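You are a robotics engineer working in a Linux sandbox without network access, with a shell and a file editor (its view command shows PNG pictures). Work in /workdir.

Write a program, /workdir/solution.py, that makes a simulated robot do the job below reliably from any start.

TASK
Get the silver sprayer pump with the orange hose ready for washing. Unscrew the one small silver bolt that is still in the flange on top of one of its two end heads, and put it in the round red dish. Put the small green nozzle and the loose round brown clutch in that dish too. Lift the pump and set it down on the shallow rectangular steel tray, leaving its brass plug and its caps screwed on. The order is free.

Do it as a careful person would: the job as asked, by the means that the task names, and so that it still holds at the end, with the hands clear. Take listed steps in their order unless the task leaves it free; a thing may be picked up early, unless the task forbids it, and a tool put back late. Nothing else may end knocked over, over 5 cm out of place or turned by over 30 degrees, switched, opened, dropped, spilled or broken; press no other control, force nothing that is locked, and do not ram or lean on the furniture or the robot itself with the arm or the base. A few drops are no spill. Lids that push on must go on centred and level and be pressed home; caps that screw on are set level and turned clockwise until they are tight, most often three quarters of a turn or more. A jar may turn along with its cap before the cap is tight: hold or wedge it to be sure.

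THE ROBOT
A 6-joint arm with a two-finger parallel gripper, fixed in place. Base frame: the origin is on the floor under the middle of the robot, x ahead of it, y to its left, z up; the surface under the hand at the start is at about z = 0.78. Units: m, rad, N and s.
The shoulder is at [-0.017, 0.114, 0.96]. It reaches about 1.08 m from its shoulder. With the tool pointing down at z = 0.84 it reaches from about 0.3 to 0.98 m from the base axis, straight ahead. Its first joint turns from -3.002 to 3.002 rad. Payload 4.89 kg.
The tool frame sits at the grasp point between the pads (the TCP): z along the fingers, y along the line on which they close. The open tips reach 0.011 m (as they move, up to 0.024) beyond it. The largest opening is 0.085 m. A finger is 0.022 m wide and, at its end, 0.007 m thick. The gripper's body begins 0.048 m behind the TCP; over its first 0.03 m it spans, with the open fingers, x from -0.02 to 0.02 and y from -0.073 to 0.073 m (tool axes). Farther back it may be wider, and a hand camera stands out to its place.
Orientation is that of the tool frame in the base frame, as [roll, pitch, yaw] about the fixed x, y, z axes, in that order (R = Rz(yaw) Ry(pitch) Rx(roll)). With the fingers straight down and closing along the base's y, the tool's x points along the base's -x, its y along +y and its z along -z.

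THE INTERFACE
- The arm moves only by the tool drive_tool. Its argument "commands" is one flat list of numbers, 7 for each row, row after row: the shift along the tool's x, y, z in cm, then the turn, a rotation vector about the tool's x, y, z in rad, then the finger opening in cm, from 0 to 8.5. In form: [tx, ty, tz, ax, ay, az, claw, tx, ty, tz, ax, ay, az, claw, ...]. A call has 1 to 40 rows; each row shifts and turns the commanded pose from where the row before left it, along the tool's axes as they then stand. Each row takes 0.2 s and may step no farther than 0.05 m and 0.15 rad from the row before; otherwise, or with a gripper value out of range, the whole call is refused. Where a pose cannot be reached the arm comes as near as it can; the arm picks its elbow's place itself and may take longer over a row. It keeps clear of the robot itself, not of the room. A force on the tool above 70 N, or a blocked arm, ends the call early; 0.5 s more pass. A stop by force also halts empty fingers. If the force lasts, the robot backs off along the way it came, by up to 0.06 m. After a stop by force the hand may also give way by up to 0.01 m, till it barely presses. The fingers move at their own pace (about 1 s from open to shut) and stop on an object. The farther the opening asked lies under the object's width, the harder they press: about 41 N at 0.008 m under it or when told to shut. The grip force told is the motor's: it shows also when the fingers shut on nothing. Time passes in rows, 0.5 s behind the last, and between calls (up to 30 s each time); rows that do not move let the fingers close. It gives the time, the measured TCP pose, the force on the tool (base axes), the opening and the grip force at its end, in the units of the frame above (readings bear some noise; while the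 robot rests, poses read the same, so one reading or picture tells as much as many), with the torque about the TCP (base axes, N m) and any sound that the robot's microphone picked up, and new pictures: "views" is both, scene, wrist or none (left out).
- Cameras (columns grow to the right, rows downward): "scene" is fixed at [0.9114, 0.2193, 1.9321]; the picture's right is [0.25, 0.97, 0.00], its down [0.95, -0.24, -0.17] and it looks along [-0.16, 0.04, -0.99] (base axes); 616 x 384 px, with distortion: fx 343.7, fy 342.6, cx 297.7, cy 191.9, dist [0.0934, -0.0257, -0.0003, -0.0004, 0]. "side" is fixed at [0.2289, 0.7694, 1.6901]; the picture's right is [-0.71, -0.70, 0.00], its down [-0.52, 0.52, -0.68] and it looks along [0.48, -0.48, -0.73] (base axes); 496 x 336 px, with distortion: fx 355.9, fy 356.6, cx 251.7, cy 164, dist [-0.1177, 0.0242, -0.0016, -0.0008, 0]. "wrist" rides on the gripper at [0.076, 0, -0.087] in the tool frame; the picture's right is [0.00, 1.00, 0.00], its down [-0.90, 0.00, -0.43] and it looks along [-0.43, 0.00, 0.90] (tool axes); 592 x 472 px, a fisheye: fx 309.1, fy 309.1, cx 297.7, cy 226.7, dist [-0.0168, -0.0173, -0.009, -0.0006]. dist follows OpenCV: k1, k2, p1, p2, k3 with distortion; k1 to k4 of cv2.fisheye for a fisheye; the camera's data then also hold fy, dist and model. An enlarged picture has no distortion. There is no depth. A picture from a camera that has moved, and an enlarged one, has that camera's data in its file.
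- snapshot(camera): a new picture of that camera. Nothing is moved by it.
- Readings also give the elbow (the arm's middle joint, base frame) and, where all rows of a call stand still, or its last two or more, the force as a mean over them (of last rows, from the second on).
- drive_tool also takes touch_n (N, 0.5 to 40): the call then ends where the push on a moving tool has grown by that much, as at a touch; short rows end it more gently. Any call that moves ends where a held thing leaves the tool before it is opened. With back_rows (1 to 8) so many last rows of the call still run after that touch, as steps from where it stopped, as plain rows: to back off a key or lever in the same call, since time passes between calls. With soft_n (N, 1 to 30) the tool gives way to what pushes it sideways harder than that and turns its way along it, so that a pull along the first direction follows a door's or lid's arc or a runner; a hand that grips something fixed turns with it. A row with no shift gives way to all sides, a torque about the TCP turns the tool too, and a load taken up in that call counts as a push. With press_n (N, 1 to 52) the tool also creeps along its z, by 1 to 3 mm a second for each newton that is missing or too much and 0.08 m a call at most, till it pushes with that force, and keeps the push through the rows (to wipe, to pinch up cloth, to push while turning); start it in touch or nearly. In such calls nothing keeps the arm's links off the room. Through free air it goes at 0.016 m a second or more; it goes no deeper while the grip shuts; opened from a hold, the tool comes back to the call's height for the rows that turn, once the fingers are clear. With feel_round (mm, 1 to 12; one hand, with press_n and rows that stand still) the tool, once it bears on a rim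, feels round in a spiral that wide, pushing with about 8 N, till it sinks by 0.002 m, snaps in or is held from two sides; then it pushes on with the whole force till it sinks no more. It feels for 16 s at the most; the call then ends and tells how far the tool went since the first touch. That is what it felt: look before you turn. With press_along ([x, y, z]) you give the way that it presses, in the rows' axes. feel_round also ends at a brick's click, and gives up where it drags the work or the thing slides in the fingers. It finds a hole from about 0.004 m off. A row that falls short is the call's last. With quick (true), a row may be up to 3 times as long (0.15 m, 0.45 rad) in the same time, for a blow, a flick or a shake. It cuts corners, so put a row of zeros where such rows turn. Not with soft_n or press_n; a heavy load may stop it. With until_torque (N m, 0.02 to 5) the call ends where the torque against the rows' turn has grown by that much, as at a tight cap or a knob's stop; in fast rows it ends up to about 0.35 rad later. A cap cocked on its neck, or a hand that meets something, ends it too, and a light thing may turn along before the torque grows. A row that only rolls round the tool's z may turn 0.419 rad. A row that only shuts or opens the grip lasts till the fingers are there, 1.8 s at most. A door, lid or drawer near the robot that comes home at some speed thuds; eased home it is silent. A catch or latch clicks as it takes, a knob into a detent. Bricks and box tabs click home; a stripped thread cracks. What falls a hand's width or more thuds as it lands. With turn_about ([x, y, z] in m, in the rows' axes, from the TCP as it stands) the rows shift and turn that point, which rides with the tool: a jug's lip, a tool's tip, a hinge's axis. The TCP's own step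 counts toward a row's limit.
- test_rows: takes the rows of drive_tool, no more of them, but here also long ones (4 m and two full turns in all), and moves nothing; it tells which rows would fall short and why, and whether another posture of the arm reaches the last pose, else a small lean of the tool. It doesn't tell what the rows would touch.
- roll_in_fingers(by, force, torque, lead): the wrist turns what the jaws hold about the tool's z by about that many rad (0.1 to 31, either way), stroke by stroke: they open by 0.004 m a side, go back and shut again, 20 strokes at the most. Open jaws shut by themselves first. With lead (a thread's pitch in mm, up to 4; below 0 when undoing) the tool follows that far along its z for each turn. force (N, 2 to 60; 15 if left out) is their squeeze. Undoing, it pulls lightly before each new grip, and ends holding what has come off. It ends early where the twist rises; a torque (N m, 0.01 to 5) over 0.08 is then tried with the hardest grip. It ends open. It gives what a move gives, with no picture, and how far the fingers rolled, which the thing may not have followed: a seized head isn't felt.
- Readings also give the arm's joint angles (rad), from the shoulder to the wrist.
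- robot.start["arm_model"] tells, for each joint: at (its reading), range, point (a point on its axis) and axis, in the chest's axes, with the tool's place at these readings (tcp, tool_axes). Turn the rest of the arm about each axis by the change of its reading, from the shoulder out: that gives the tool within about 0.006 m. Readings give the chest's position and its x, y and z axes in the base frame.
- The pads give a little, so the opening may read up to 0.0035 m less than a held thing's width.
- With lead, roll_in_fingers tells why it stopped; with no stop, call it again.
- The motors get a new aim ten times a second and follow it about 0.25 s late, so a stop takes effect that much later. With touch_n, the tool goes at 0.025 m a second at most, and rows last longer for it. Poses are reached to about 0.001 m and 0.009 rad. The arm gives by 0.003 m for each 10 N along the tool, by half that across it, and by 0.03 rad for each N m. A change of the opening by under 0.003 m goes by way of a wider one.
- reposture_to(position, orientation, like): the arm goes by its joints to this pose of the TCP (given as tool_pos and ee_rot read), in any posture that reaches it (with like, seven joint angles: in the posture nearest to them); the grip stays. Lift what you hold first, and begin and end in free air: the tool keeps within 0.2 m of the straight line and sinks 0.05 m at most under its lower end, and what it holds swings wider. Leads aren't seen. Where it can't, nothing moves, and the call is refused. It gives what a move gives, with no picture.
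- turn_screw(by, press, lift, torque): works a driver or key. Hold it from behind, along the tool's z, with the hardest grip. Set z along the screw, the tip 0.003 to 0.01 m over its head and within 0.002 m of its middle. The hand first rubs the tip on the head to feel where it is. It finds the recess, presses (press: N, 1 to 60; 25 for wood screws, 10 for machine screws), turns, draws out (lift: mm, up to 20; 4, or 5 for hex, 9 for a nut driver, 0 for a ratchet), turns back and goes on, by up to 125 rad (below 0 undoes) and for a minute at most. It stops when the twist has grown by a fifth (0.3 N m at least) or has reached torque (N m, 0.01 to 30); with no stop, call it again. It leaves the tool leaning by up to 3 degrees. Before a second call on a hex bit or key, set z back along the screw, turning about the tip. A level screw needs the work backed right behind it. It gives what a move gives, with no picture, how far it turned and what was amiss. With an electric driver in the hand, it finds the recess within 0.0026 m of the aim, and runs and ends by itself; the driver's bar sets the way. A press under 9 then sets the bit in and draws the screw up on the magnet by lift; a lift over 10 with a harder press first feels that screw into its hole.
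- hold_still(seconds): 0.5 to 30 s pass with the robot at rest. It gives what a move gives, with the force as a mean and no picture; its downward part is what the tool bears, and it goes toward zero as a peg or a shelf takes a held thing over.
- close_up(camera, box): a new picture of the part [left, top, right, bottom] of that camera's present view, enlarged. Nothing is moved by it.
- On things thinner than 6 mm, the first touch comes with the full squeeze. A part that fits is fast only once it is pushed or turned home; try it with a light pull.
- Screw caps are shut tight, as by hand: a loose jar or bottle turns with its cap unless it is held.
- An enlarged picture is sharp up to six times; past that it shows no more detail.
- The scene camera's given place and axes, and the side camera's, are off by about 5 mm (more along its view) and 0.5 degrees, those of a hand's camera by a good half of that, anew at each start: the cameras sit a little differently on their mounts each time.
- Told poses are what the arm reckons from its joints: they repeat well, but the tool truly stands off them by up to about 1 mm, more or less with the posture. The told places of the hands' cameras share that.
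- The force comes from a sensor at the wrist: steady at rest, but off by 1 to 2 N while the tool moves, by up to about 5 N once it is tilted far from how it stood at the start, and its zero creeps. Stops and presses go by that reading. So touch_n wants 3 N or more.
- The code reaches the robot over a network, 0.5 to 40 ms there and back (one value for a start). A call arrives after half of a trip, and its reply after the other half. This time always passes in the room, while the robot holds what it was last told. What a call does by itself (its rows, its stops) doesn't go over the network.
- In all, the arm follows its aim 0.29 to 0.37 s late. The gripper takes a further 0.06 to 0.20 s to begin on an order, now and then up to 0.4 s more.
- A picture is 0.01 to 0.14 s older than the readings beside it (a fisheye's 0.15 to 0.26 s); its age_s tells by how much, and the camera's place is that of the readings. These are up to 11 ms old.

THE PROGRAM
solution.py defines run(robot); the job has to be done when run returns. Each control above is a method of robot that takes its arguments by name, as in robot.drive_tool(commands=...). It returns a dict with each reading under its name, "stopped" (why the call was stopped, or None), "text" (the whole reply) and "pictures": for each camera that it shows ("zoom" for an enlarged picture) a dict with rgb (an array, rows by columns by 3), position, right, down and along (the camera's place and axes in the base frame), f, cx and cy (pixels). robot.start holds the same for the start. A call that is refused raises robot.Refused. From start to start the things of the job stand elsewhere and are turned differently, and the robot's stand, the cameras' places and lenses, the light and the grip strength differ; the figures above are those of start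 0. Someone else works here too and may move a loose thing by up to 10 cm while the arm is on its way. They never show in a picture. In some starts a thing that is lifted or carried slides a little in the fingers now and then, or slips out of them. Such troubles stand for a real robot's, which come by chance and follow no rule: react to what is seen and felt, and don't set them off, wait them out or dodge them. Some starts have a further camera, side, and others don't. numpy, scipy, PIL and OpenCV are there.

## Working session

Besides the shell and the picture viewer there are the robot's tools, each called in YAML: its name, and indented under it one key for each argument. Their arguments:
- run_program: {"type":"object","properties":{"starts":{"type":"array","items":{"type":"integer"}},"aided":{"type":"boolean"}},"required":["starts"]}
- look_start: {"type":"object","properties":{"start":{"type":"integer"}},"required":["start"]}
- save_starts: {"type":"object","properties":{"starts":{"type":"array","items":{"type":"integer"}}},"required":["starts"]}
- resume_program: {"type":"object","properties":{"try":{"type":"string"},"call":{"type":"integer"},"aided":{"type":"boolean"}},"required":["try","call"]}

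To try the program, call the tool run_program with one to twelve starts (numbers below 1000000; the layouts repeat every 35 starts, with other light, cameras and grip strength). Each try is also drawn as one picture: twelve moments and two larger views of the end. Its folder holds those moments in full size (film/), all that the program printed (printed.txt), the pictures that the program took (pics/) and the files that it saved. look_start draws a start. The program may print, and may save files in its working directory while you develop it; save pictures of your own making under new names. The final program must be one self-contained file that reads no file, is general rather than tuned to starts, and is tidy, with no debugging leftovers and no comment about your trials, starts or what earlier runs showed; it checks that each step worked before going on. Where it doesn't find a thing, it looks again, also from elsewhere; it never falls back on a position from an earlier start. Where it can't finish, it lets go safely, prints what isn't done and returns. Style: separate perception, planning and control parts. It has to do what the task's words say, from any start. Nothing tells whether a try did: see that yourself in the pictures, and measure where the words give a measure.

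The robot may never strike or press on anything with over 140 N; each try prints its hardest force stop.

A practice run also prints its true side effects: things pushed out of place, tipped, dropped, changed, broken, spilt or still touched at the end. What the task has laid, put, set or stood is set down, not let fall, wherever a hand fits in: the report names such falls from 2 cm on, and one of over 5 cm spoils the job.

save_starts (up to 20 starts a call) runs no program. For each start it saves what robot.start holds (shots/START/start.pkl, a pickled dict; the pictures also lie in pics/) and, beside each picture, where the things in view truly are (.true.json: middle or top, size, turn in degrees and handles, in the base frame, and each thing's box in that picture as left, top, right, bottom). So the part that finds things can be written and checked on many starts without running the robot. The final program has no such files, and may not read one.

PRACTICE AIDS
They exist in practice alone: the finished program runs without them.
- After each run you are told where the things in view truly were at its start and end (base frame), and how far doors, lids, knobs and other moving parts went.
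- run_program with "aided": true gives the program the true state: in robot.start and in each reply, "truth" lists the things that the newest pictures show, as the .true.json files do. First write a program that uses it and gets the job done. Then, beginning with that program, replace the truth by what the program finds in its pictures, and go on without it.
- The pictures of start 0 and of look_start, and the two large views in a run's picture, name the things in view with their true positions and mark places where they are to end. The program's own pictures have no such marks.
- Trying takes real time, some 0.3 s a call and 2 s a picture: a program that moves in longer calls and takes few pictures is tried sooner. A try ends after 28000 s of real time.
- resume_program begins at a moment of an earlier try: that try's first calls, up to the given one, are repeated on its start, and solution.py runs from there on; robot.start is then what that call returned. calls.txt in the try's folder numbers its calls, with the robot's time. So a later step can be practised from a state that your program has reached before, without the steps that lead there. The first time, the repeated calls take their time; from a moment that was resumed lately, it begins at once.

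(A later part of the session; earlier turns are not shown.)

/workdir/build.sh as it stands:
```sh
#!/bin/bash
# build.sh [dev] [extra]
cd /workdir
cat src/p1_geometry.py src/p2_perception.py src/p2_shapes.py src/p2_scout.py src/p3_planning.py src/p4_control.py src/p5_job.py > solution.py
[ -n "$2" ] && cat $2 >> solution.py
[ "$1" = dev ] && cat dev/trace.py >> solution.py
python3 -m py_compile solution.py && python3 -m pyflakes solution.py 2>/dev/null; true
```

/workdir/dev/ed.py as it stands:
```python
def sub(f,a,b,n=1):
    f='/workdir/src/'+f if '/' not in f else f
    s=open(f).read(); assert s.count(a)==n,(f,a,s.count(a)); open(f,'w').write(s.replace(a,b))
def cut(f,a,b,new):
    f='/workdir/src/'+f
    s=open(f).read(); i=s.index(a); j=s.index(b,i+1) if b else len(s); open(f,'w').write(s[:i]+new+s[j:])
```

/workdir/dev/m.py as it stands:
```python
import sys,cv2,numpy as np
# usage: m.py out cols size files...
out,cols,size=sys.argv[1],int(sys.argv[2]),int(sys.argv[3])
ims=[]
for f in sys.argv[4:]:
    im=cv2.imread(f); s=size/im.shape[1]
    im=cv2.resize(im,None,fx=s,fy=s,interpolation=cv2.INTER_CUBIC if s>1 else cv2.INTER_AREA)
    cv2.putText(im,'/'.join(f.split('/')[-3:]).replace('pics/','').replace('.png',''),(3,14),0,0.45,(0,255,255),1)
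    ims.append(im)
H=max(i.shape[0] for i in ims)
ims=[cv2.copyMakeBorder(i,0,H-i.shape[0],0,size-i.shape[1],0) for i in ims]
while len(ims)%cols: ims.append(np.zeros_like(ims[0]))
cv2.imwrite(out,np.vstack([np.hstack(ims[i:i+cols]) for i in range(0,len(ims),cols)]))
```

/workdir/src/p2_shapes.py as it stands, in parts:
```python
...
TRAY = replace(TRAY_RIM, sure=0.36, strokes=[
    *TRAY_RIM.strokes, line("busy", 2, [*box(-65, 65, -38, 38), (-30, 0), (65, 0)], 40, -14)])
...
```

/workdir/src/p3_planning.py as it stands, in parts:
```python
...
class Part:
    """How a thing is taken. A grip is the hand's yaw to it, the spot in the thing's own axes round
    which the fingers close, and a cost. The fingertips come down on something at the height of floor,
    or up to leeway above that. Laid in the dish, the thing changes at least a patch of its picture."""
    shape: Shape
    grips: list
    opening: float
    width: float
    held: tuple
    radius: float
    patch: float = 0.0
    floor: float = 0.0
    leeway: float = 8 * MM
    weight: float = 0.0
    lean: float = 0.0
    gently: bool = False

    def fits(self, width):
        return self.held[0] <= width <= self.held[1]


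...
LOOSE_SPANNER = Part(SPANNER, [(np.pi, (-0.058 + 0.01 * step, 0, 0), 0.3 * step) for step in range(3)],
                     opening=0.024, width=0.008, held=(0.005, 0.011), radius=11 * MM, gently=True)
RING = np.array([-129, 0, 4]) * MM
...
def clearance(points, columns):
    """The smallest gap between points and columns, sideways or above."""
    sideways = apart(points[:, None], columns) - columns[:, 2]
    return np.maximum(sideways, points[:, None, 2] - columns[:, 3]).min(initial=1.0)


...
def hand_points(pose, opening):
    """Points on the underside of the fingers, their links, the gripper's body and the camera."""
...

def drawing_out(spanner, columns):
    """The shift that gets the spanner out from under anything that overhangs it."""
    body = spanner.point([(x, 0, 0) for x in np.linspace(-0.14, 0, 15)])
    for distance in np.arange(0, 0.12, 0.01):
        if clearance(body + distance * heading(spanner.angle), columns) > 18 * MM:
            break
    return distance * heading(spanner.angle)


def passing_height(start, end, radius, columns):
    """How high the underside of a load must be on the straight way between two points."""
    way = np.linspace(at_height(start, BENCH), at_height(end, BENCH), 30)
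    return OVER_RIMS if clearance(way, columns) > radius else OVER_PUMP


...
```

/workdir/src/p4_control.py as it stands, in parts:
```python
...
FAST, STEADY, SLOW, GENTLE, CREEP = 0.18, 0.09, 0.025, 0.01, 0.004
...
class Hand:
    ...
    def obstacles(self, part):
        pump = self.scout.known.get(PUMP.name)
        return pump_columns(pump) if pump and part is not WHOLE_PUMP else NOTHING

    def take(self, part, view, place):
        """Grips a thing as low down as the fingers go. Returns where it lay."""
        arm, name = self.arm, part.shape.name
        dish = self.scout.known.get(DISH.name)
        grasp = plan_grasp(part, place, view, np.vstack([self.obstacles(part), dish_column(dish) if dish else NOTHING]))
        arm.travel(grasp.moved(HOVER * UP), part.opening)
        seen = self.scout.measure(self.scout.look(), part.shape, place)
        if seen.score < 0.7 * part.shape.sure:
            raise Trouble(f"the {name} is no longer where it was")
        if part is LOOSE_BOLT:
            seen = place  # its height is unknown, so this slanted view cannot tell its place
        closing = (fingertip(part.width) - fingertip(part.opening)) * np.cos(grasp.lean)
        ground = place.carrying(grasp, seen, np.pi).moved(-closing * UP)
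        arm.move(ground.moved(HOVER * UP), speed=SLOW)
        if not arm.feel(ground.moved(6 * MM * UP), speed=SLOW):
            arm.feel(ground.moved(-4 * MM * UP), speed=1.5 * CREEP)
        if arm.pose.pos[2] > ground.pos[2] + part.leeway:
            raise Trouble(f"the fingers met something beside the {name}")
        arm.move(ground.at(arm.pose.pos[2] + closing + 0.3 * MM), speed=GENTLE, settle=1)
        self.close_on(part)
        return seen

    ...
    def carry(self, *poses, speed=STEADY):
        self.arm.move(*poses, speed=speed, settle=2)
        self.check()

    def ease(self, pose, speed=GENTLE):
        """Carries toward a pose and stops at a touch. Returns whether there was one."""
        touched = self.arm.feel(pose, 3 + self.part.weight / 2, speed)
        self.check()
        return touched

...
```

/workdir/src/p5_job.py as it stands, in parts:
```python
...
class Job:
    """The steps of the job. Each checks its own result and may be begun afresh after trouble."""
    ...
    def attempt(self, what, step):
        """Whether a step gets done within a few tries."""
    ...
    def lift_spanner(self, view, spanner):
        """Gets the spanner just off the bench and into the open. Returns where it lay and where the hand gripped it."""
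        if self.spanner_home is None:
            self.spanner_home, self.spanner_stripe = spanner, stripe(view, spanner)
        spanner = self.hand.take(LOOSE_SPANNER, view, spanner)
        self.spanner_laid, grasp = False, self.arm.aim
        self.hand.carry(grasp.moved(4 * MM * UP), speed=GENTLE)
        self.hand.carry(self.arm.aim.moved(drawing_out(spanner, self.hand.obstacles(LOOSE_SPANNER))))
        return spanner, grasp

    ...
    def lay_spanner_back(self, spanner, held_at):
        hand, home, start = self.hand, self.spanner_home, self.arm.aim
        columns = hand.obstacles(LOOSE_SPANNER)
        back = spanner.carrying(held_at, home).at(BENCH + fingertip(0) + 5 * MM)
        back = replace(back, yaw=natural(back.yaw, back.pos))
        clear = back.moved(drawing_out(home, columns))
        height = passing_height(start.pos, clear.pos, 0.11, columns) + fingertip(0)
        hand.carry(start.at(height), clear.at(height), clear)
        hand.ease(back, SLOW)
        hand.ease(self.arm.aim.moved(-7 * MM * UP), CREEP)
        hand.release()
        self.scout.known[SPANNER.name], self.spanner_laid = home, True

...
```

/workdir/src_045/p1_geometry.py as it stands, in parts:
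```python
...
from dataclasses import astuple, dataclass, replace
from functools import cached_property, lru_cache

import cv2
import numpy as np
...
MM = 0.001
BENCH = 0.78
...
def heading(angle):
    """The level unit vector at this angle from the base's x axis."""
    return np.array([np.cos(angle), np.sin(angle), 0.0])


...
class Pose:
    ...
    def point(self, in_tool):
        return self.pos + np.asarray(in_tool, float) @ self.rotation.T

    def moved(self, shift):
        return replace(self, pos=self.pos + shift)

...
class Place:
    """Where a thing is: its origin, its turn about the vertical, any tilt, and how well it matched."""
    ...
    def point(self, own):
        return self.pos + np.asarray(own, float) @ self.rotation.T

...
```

View /workdir/v/a.png

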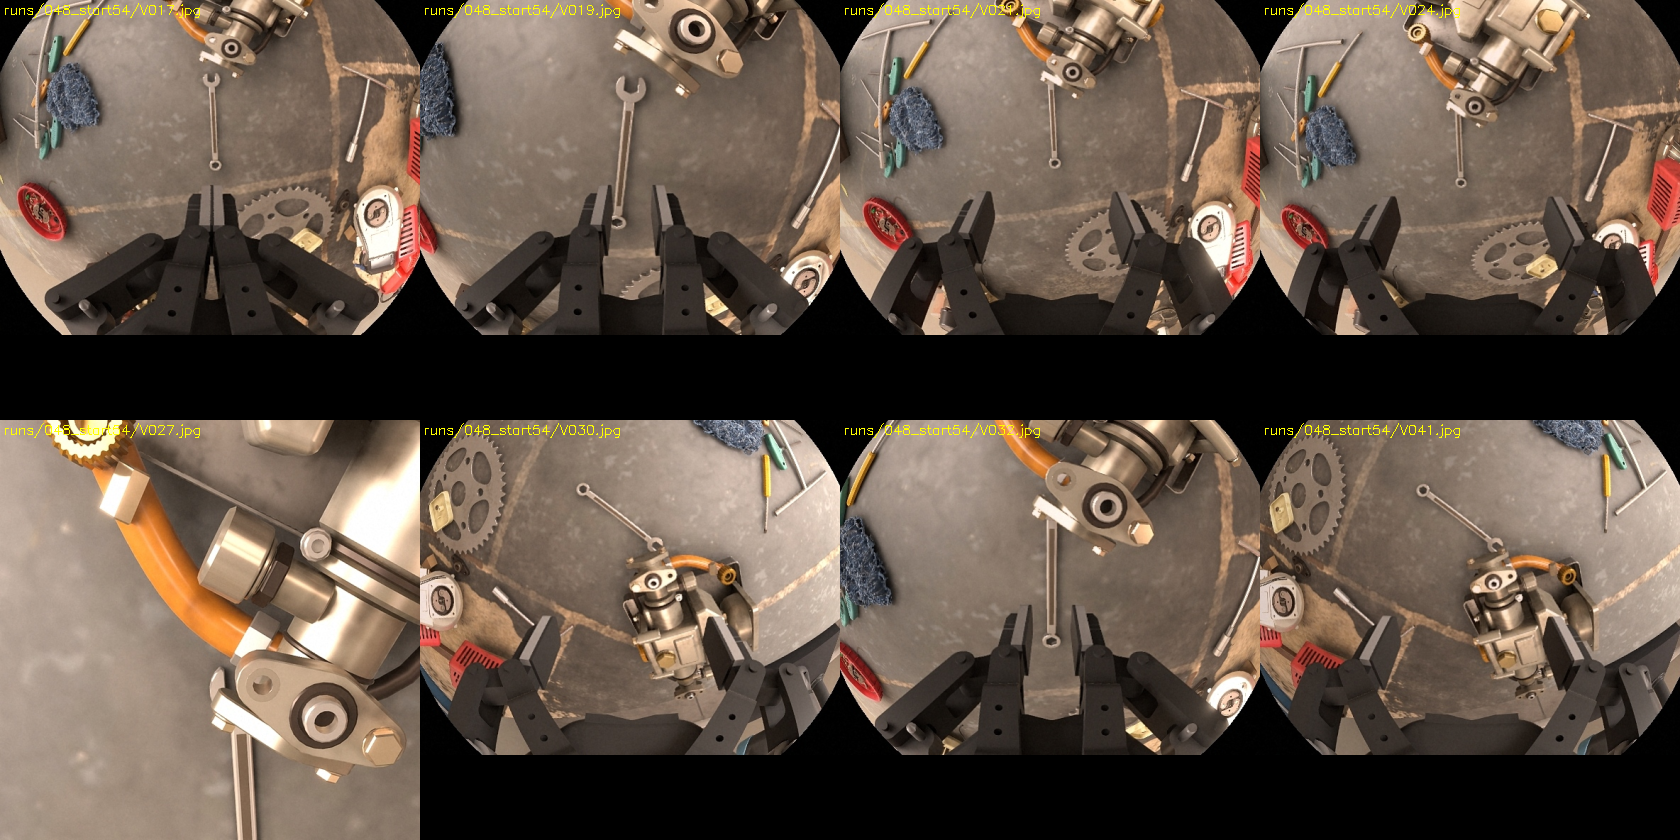

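```bash
cd /workdir && python3 - <<'E'
exec(open('/workdir/dev/ed.py').read())
cut('p3_planning.py','def drawing_out','def passing_height','''def drawing_out(spanner, grasp, columns):
    """The shortest shift along itself that gets the spanner out from under whatever overhangs it."""
    body, hand = spanner.point([(x, 0, 0) for x in np.linspace(-0.14, 0, 15)]), hand_points(grasp, 10 * MM)
    shifts = [np.zeros(3)]
    for way in (heading(spanner.angle), -heading(spanner.angle)):
        shifts += takewhile(lambda shift: clearance(hand + shift, columns) > 0, np.outer(np.arange(1, 12) / 100, way))
    return min(shifts, key=lambda shift: np.linalg.norm(shift) - 20 * min(clearance(body + shift, columns), 20 * MM))


''')
sub('p1_geometry.py','''lru_cache
''','''lru_cache
from itertools import takewhile
''')
sub('p5_job.py','''        self.hand.carry(self.arm.aim.moved(drawing_out(spanner, self.hand.obstacles(LOOSE_SPANNER))))
''','''        self.hand.ease(self.arm.aim.moved(drawing_out(spanner, grasp, self.hand.obstacles(LOOSE_SPANNER))), SLOW)
''')
sub('p5_job.py','drawing_out(home, columns)','drawing_out(home, back, columns)')
sub('p3_planning.py','''    or up to leeway above that. Laid in the dish, the thing changes at least a patch of its picture."""''',
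'''    or up to leeway above that. From just above the grip, a share of the thing may be hidden.
    Laid in the dish, it changes at least a patch of the dish's picture."""''')
sub('p3_planning.py','''    weight: float = 0.0
''','''    hidden: float = 0.3
    weight: float = 0.0
''')
sub('p3_planning.py','''radius=11 * MM, gently=True)''','''radius=11 * MM, hidden=0.5, gently=True)''')
sub('p4_control.py','''if seen.score < 0.7 * part.shape.sure:''','''if seen.score < (1 - part.hidden) * part.shape.sure:''')
E
cat > dev/x10.py <<'E'


def run(robot):
    job = Job(robot); arm, scout, hand = job.arm, job.scout, job.hand
    job.attempt("look", job.look_pump_over)
    y0 = 0.475
    job.tray_home = scout.known[TRAY.name] = Place(np.array([0.45, y0 - 0.245, BENCH]), np.radians(90))
    job.pump_home = Place(np.array([0.805, y0 + 0.0055, BENCH]), 0.14)
    print("pump:", job.attempt("pump", job.set_pump_in_tray))
E
./build.sh dev dev/x10.py; tail -1 runs/048_start54/calls.txt
```

```text
377 742.8 s snapshot
```

resume_program:
  try: "048_start54"
  call: 377
  aided: true

```text
start 54: the program ran to its end; ended at 1132 s after 170 calls; force stops 0; side effects: spanner was pushed out of place; picture: runs/049_start54/film.png
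truly, at the start (base frame, m): green nozzle middle [0.644, 0.36, 0.784], turned -158.0 degrees; red tank lid middle [1.018, 0.012, 0.794], turned -2.0 degrees; sprayer pump middle [0.77, 0.475, 0.825], turned -82.0 degrees; steel parts tray middle [0.45, 0.23, 0.791], turned -90.0 degrees; loose clutch middle [0.646, 0.32, 0.785], turned -90.0 degrees; green screwdriver middle [0.755, -0.314, 0.941], turned -58.0 degrees; cleaning brush middle [0.806, -0.295, 0.94], turned 122.0 degrees; 19 mm plug spanner middle [0.834, -0.258, 0.945], turned -59.0 degrees; long T-spanner middle [0.702, -0.014, 0.796], turned 16.0 degrees; tool tray middle [0.831, -0.285, 0.942], turned -58.0 degrees; 4.5 mm T-handle hex key middle [0.666, -0.032, 0.785], turned -80.0 degrees; yellow screwdriver middle [0.888, -0.24, 0.943], turned -59.0 degrees; small screwdriver middle [0.595, 0.049, 0.786], turned 162.0 degrees; 12 mm spanner middle [0.868, -0.253, 0.938], turned -58.0 degrees; 24 mm spanner middle [0.48, -0.372, 0.787], turned -88.0 degrees; teal screwdriver middle [0.906, -0.227, 0.943], turned -57.0 degrees
truly, at the end (base frame, m): green nozzle middle [1.001, -0.038, 0.788], turned 151.0 degrees; red tank lid middle [1.018, 0.012, 0.794], turned -2.0 degrees; sprayer pump middle [0.479, 0.23, 0.827], turned 1.0 degrees; steel parts tray middle [0.477, 0.23, 0.791], turned -89.0 degrees; loose clutch middle [1.013, 0.018, 0.797], turned -108.0 degrees; drain plug middle [0.478, 0.284, 0.866], turned 1.0 degrees; clutch drum middle [0.481, 0.153, 0.829], turned to -0.2 degrees (shut 0.0, open 360.0); grease cup middle [0.385, 0.22, 0.835], turned -179.0 degrees; grease cup middle [0.573, 0.224, 0.835], turned -179.0 degrees; oil cap middle [0.477, 0.317, 0.829], turned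 1.0 degrees; head bolt middle [0.599, 0.29, 0.854], turned 4.0 degrees; small screwdriver middle [0.595, 0.049, 0.786], turned 162.0 degrees; 10 mm spanner middle [0.682, 0.294, 0.783], turned -84.0 degrees; 4.5 mm T-handle hex key middle [0.666, -0.032, 0.785], turned -80.0 degrees; blue rag middle [0.72, 0.067, 0.793]; long T-spanner middle [0.702, -0.014, 0.796], turned 16.0 degrees
truly, parts that move: clutch rotor turns from 0 (shut) to 360 (open) degrees: 0 at the start, 0 to 0 on the way, -0 at the end; clutch drum turns from 0 (shut) to 360 (open) degrees: -0.1 at the start, -0.2 to -0.1 on the way, -0.2 at the end; choke lever turns from 0 (shut) to 60 (open) degrees: -0 at the start, -0 to -0 on the way, -0 at the end; primer bulb slides from 0 (shut) to 6 (open) mm: -0 at the start, -0 to -0 on the way, -0 at the end
While trying to pump: what the fingers held has slipped out.
pump: True
```

```bash
cd /workdir && grep -n "TRUE\|! \|> \(take\|tidy\|right\|bring\|lower\|lift\|let\)\|plan_grasp\|find -> \|stopped in" runs/049_start54/log.txt | cut -c1-170 | head -70
```

```text
4: 742.1    TRUE steel parts tray [0.32, 0.193, 0.791] yaw -104.0 tilt 0
5: 742.1    TRUE 10 mm spanner [0.682, 0.294, 0.783] yaw -84.0 tilt 0
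30: 806.1    TRUE pump P(315.8 233.2 782.0 a73.4 l-0.0 r1.0 s0.00) tilt 1
33: 806.1   find -> [V9 P(318.5 234.3 780.0 a73.0 s0.46)] 
61: 826.4   find -> [V18 P(319.2 233.1 780.0 a73.4 s0.51)] 
70: 848.6  > right_pump  [V20 V21 V22] P(316.2 232.9 781.6 a73.5 l-0.7 r1.8 s0.43)
72: 848.6   > lift_pump  V20 P(316.2 232.9 781.6 a73.5 l-0.7 r1.8 s0.43)
73: 848.6    > take_pump  V20 P(316.2 232.9 781.6 a73.5 l-0.7 r1.8 s0.43)
74: 848.6     plan_grasp pump P(316.2 232.9 781.6 a73.5 s0.00) V20 [] -> T(309.7 210.8 857.5 y73.5 l0.0) 
79: 863.0     . #51 rows 13 touch -> [312.4 207.2 864.2] F[ 0.4  0.2 -0.8] Mz 0.01 w85.1 g0 stopped in row 9: the force on the tool changed by as much as was asked; the c
81: 866.4     . #53 rows 12 touch -> [312.4 207.2 853.7] F[0.4 0.1 0.2] Mz 0.03 w85.1 g0 stopped in row 11: the force on the tool changed by as much as was asked; the com
91: 877.0   > take_pump_home  P(317.9 232.9 781.3 a73.6 l-0.6 r1.0 s0.54) T(311.3 207.6 857.1 y73.6 l-0.4) P(450.0 230.0 780.0 a90.0 s0.00)
94: 877.0    . #59 rows 40 touch -> [344.3 214.8 897.2] F[ -0.1   0.1 -22.7] Mz -0.01 w78.7 g35 stopped in row 9: the force on the tool changed by as much as was asked; t
101: 907.7    > let_go 
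102: 907.7     . #66 rows 24 touch -> [777.5 479.2 860.5] F[ -0.7  -0.7 -18.2] Mz -0.01 w78.7 g35 stopped in row 11: the force on the tool changed by as much as was asked
110: 918.4    TRUE pump P(803.9 484.4 780.0 a7.9 s0.00) tilt 0
111: 918.4    TRUE steel parts tray [0.32, 0.194, 0.791] yaw -104.0 tilt 0
118: 918.4   find -> [V24 P(805.4 482.8 780.0 a7.4 s0.51)] 
126: 940.8  > bring_pump  V26 P(804.0 483.7 780.4 a7.5 l-0.0 r0.6 s0.45)
127: 940.8   > tidy_tray 
134: 950.4    find -> [V30 P(320.6 193.4 780.0 a75.5 s0.54)] 
135: 950.4    > take  tray V30 P(320.6 193.4 780.0 a75.5 s0.54)
136: 950.4     plan_grasp tray P(320.6 193.4 780.0 a75.5 s0.54) V30 arr -> T(382.5 177.3 806.4 y75.5 l0.0) 
141: 958.4     . #90 rows 9 touch -> [382.5 179.2 805. ] F[0.4 0.1 0. ] Mz -0.01 w30.0 g0 stopped in row 9: the force on the tool changed by as much as was asked; the com
152: 978.5     TRUE steel parts tray [0.446, 0.229, 0.791] yaw -90.0 tilt 0
157: 980.3    find -> [V34 P(446.9 228.6 780.0 a90.1 s0.65)] 
159: 980.3   > lift_pump  V26 P(804.0 483.7 780.4 a7.5 l-0.0 r0.6 s0.45)
160: 980.3    > take_pump  V26 P(804.0 483.7 780.4 a7.5 l-0.0 r0.6 s0.45)
161: 980.3     plan_grasp pump P(804.0 483.7 780.4 a7.5 s0.00) V26 [] -> T(781.2 480.7 856.3 y7.5 l0.0) 
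166: 989.5     . #106 rows 13 touch -> [778.3 479.5 861.6] F[0.6 0.8 0. ] Mz 0.00 w84.8 g0 stopped in row 7: the force on the tool changed by as much as was asked; the co
168: 992.4     . #108 rows 12 touch -> [778.1 479.5 851.9] F[-0.2  0.1  0.9] Mz 0.06 w84.8 g0 stopped in row 11: the force on the tool changed by as much as was asked; th
179:1004.8   . #115 rows 16 touch -> [785.7 420.4 898.6] F[ 0.1  0.1 -0.6] Mz -0.02 w80.1 g0 stopped in row 14: the force on the tool changed by as much as was asked; the
180:1008.1  ! bring_pump Slipped('what the fingers held has slipped out')
181:1008.1 ! set_pump_in_tray Slipped('what the fingers held has slipped out')
182:1008.1 > let_go 
191:1015.1    TRUE pump P(812.1 422.2 780.0 a6.0 s0.00) tilt 0
198:1015.1   find -> [V37 P(812.9 421.9 780.0 a5.8 s0.53)] 
206:1038.6  > bring_pump  V39 P(811.8 421.6 780.4 a5.8 l-0.2 r0.1 s0.45)
207:1038.6   > tidy_tray 
213:1046.9    find -> [V42 P(446.6 228.5 780.0 a89.9 s0.65)] 
215:1046.9   > lift_pump  V39 P(811.8 421.6 780.4 a5.8 l-0.2 r0.1 s0.45)
216:1046.9    > take_pump  V39 P(811.8 421.6 780.4 a5.8 l-0.2 r0.1 s0.45)
217:1046.9     plan_grasp pump P(811.8 421.6 780.4 a5.8 s0.00) V39 [] -> T(788.9 419.3 856.3 y5.8 l0.0) 
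223:1057.2     . #139 rows 13 touch -> [786.2 419.2 861.5] F[ 0.6  0.6 -0.7] Mz 0.02 w85.1 g0 stopped in row 7: the force on the tool changed by as much as was asked; the
225:1060.2     . #141 rows 12 touch -> [786.6 419.1 853.2] F[-0.6 -0.1  0.1] Mz 0.00 w85.1 g0 stopped in row 11: the force on the tool changed by as much as was asked; th
237:1076.4   . #149 rows 38 touch -> [732.3 314.7 897.1] F[  0.1  -0.1 -22.6] Mz -0.01 w79.2 g34 stopped in row 15: the force on the tool changed by as much as was asked;
240:1086.6   TRUE pump P(616.8 294.8 819.4 a89.5 l0.7 r0.0 s0.00) tilt 0
242:1086.6   > lower_pump  P(811.4 420.6 779.5 a5.3 l-1.0 r-0.6 s0.52) T(786.7 418.5 855.5 y5.2 l-1.2) P(446.6 228.5 780.0 a89.9 s0.65)
245:1086.6    . #153 rows 35 touch -> [492.9 245.6 897.8] F[ -0.2   0.4 -22.6] Mz -0.02 w78.7 g33 stopped in row 27: the force on the tool changed by as much as was asked
248:1096.8    > let_go 
249:1096.8     . #156 rows 24 touch -> [447.4 239.6 875.7] F[-3.  -0.6  2.1] Mz 0.02 w69.7 g2 stopped in row 9: the force on the tool changed by as much as was asked; the
258:1110.1    TRUE steel parts tray [0.477, 0.23, 0.791] yaw -89.0 tilt 0
265:1110.1   find -> [V46 P(477.4 265.8 786.0 a91.1 s0.49)] 
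267:1117.0   TRUE pump P(477.9 264.2 781.2 a91.0 l-1.4 r0.0 s0.00) tilt 1
```

```bash
cd /workdir && sed -n '242,275p' runs/049_start54/log.txt | cut -c1-260; python3 dev/m.py v/a.png 3 500 runs/049_start54/V0{45,46,48}.jpg
```

```text
1086.6   > lower_pump  P(811.4 420.6 779.5 a5.3 l-1.0 r-0.6 s0.52) T(786.7 418.5 855.5 y5.2 l-1.2) P(446.6 228.5 780.0 a89.9 s0.65)
1086.6    > setting  P(811.4 420.6 779.5 a5.3 l-1.0 r-0.6 s0.52) P(446.6 228.5 780.0 a89.9 s0.65)
1086.6    setting -> P(446.7 265.5 781.0 a89.9 s0.00) 
1086.6    . #153 rows 35 touch -> [492.9 245.6 897.8] F[ -0.2   0.4 -22.6] Mz -0.02 w78.7 g33 stopped in row 27: the force on the tool changed by as much as was asked; the commanded po
1093.0    . #154 rows 10 touch -> [447.2 238.9 898.5] F[  0.    0.  -22.7] Mz -0.03 w78.7 g33 
1095.8    . #155 rows 2  -> [447.2 238.9 898.4] F[  0.2   0.2 -22.8] Mz -0.02 w78.7 g33 
1096.8    > let_go 
1096.8     . #156 rows 24 touch -> [447.4 239.6 875.7] F[-3.  -0.6  2.1] Mz 0.02 w69.7 g2 stopped in row 9: the force on the tool changed by as much as was asked; the commanded pos
1099.2     > release 
1099.2      . #157 rows 3  -> [448.1 239.8 874.8] F[ 0.2  0.  -0.3] Mz -0.02 w78.1 g0 
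1103.0      . #158 rows 6  -> [447.9 239.2 896.4] F[-0.1  0.2 -0.7] Mz -0.02 w78.1 g0 
1104.8     . #159 rows 3  -> [450.1 238.8 990.9] F[-0.1  0.1 -0.9] Mz -0.03 w78.1 g0 
1106.0  > size_up_pump 
1106.0   > find  pump
1106.0    . #160 rows 11  -> [426.3 254.9 990.8] F[-0.1 -0.4 -0.7] Mz -0.01 w78.1 g0 
1108.8    . #161 rows 3  -> [424.6 254.4 999.9] F[ 0.1 -0.3 -0.7] Mz -0.02 w78.1 g0 
1110.1    TRUE steel parts tray [0.477, 0.23, 0.791] yaw -89.0 tilt 0
1110.1    locate V46 pump P(447.8 239.6 780.0 a0.0 s0.00) 0.13 -> P(480.5 263.6 780.0 a90.9 s0.55) 
1110.1    locate V47 pump P(480.5 263.6 780.0 a90.9 s0.55) 0.008 0.3 -> P(480.5 264.6 780.0 a91.1 s0.49) 
1110.1    locate V47 pump P(480.5 263.6 786.0 a90.9 s0.55) 0.008 0.3 -> P(477.4 265.8 786.0 a91.1 s0.49) 
1110.1    locate V47 pump P(480.5 263.6 792.0 a90.9 s0.55) 0.008 0.3 -> P(472.9 265.4 792.0 a91.2 s0.41) 
1110.1    locate V47 pump P(480.5 263.6 798.0 a90.9 s0.55) 0.008 0.3 -> P(473.1 269.8 798.0 a91.1 s0.33) 
1110.1    locate V47 pump P(480.5 263.6 804.0 a90.9 s0.55) 0.008 0.3 -> P(465.1 267.0 804.0 a91.6 s0.28) 
1110.1   find -> [V46 P(477.4 265.8 786.0 a91.1 s0.49)] 
1110.1   . #164 rows 5  -> [497.8 229.7 999.9] F[ 0.1  0.  -1.1] Mz -0.01 w85.1 g0 
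1117.0   TRUE pump P(477.9 264.2 781.2 a91.0 l-1.4 r0.0 s0.00) tilt 1
1117.0   . #166 rows 23  -> [458.3 227.4 999.5] F[ 0.2  0.1 -0.7] Mz -0.02 w85.1 g0 
1122.3   . #168 rows 40  -> [473.1 199.7 999.8] F[ 0.2  0.1 -0.7] Mz -0.01 w85.1 g0 
1131.0   . #169 rows 4  -> [473.4 198.5 999.7] F[-0.1  0.1 -0.7] Mz -0.01 w85.1 g0 
1132.4   fit_in_space [V48 V49 V50] pump P(477.4 265.8 786.0 a91.1 s0.49) 0.02 0.3 0.002 -> P(478.0 264.5 782.1 a91.2 l-0.7 r0.9 s0.40) 
1132.4  size_up_pump -> [[V48 V49 V50] P(478.0 264.5 782.1 a91.2 l-0.7 r0.9 s0.40)] 
1132.4  > setting  P(478.0 264.5 782.1 a91.2 l-0.7 r0.9 s0.40) P(450.0 230.0 780.0 a90.0 s0.00)
1132.4  setting -> P(450.0 267.0 781.0 a90.0 s0.00) 
```

View /workdir/v/a.png

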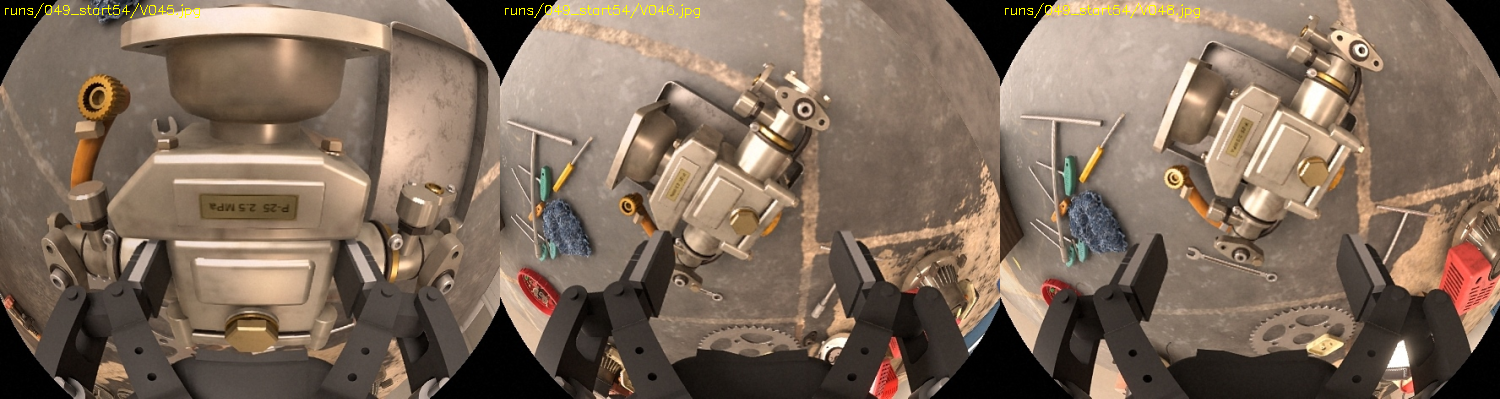

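```bash
cd /workdir && ./build.sh dev && cp -r src src_050
```

```text
(no output)
```

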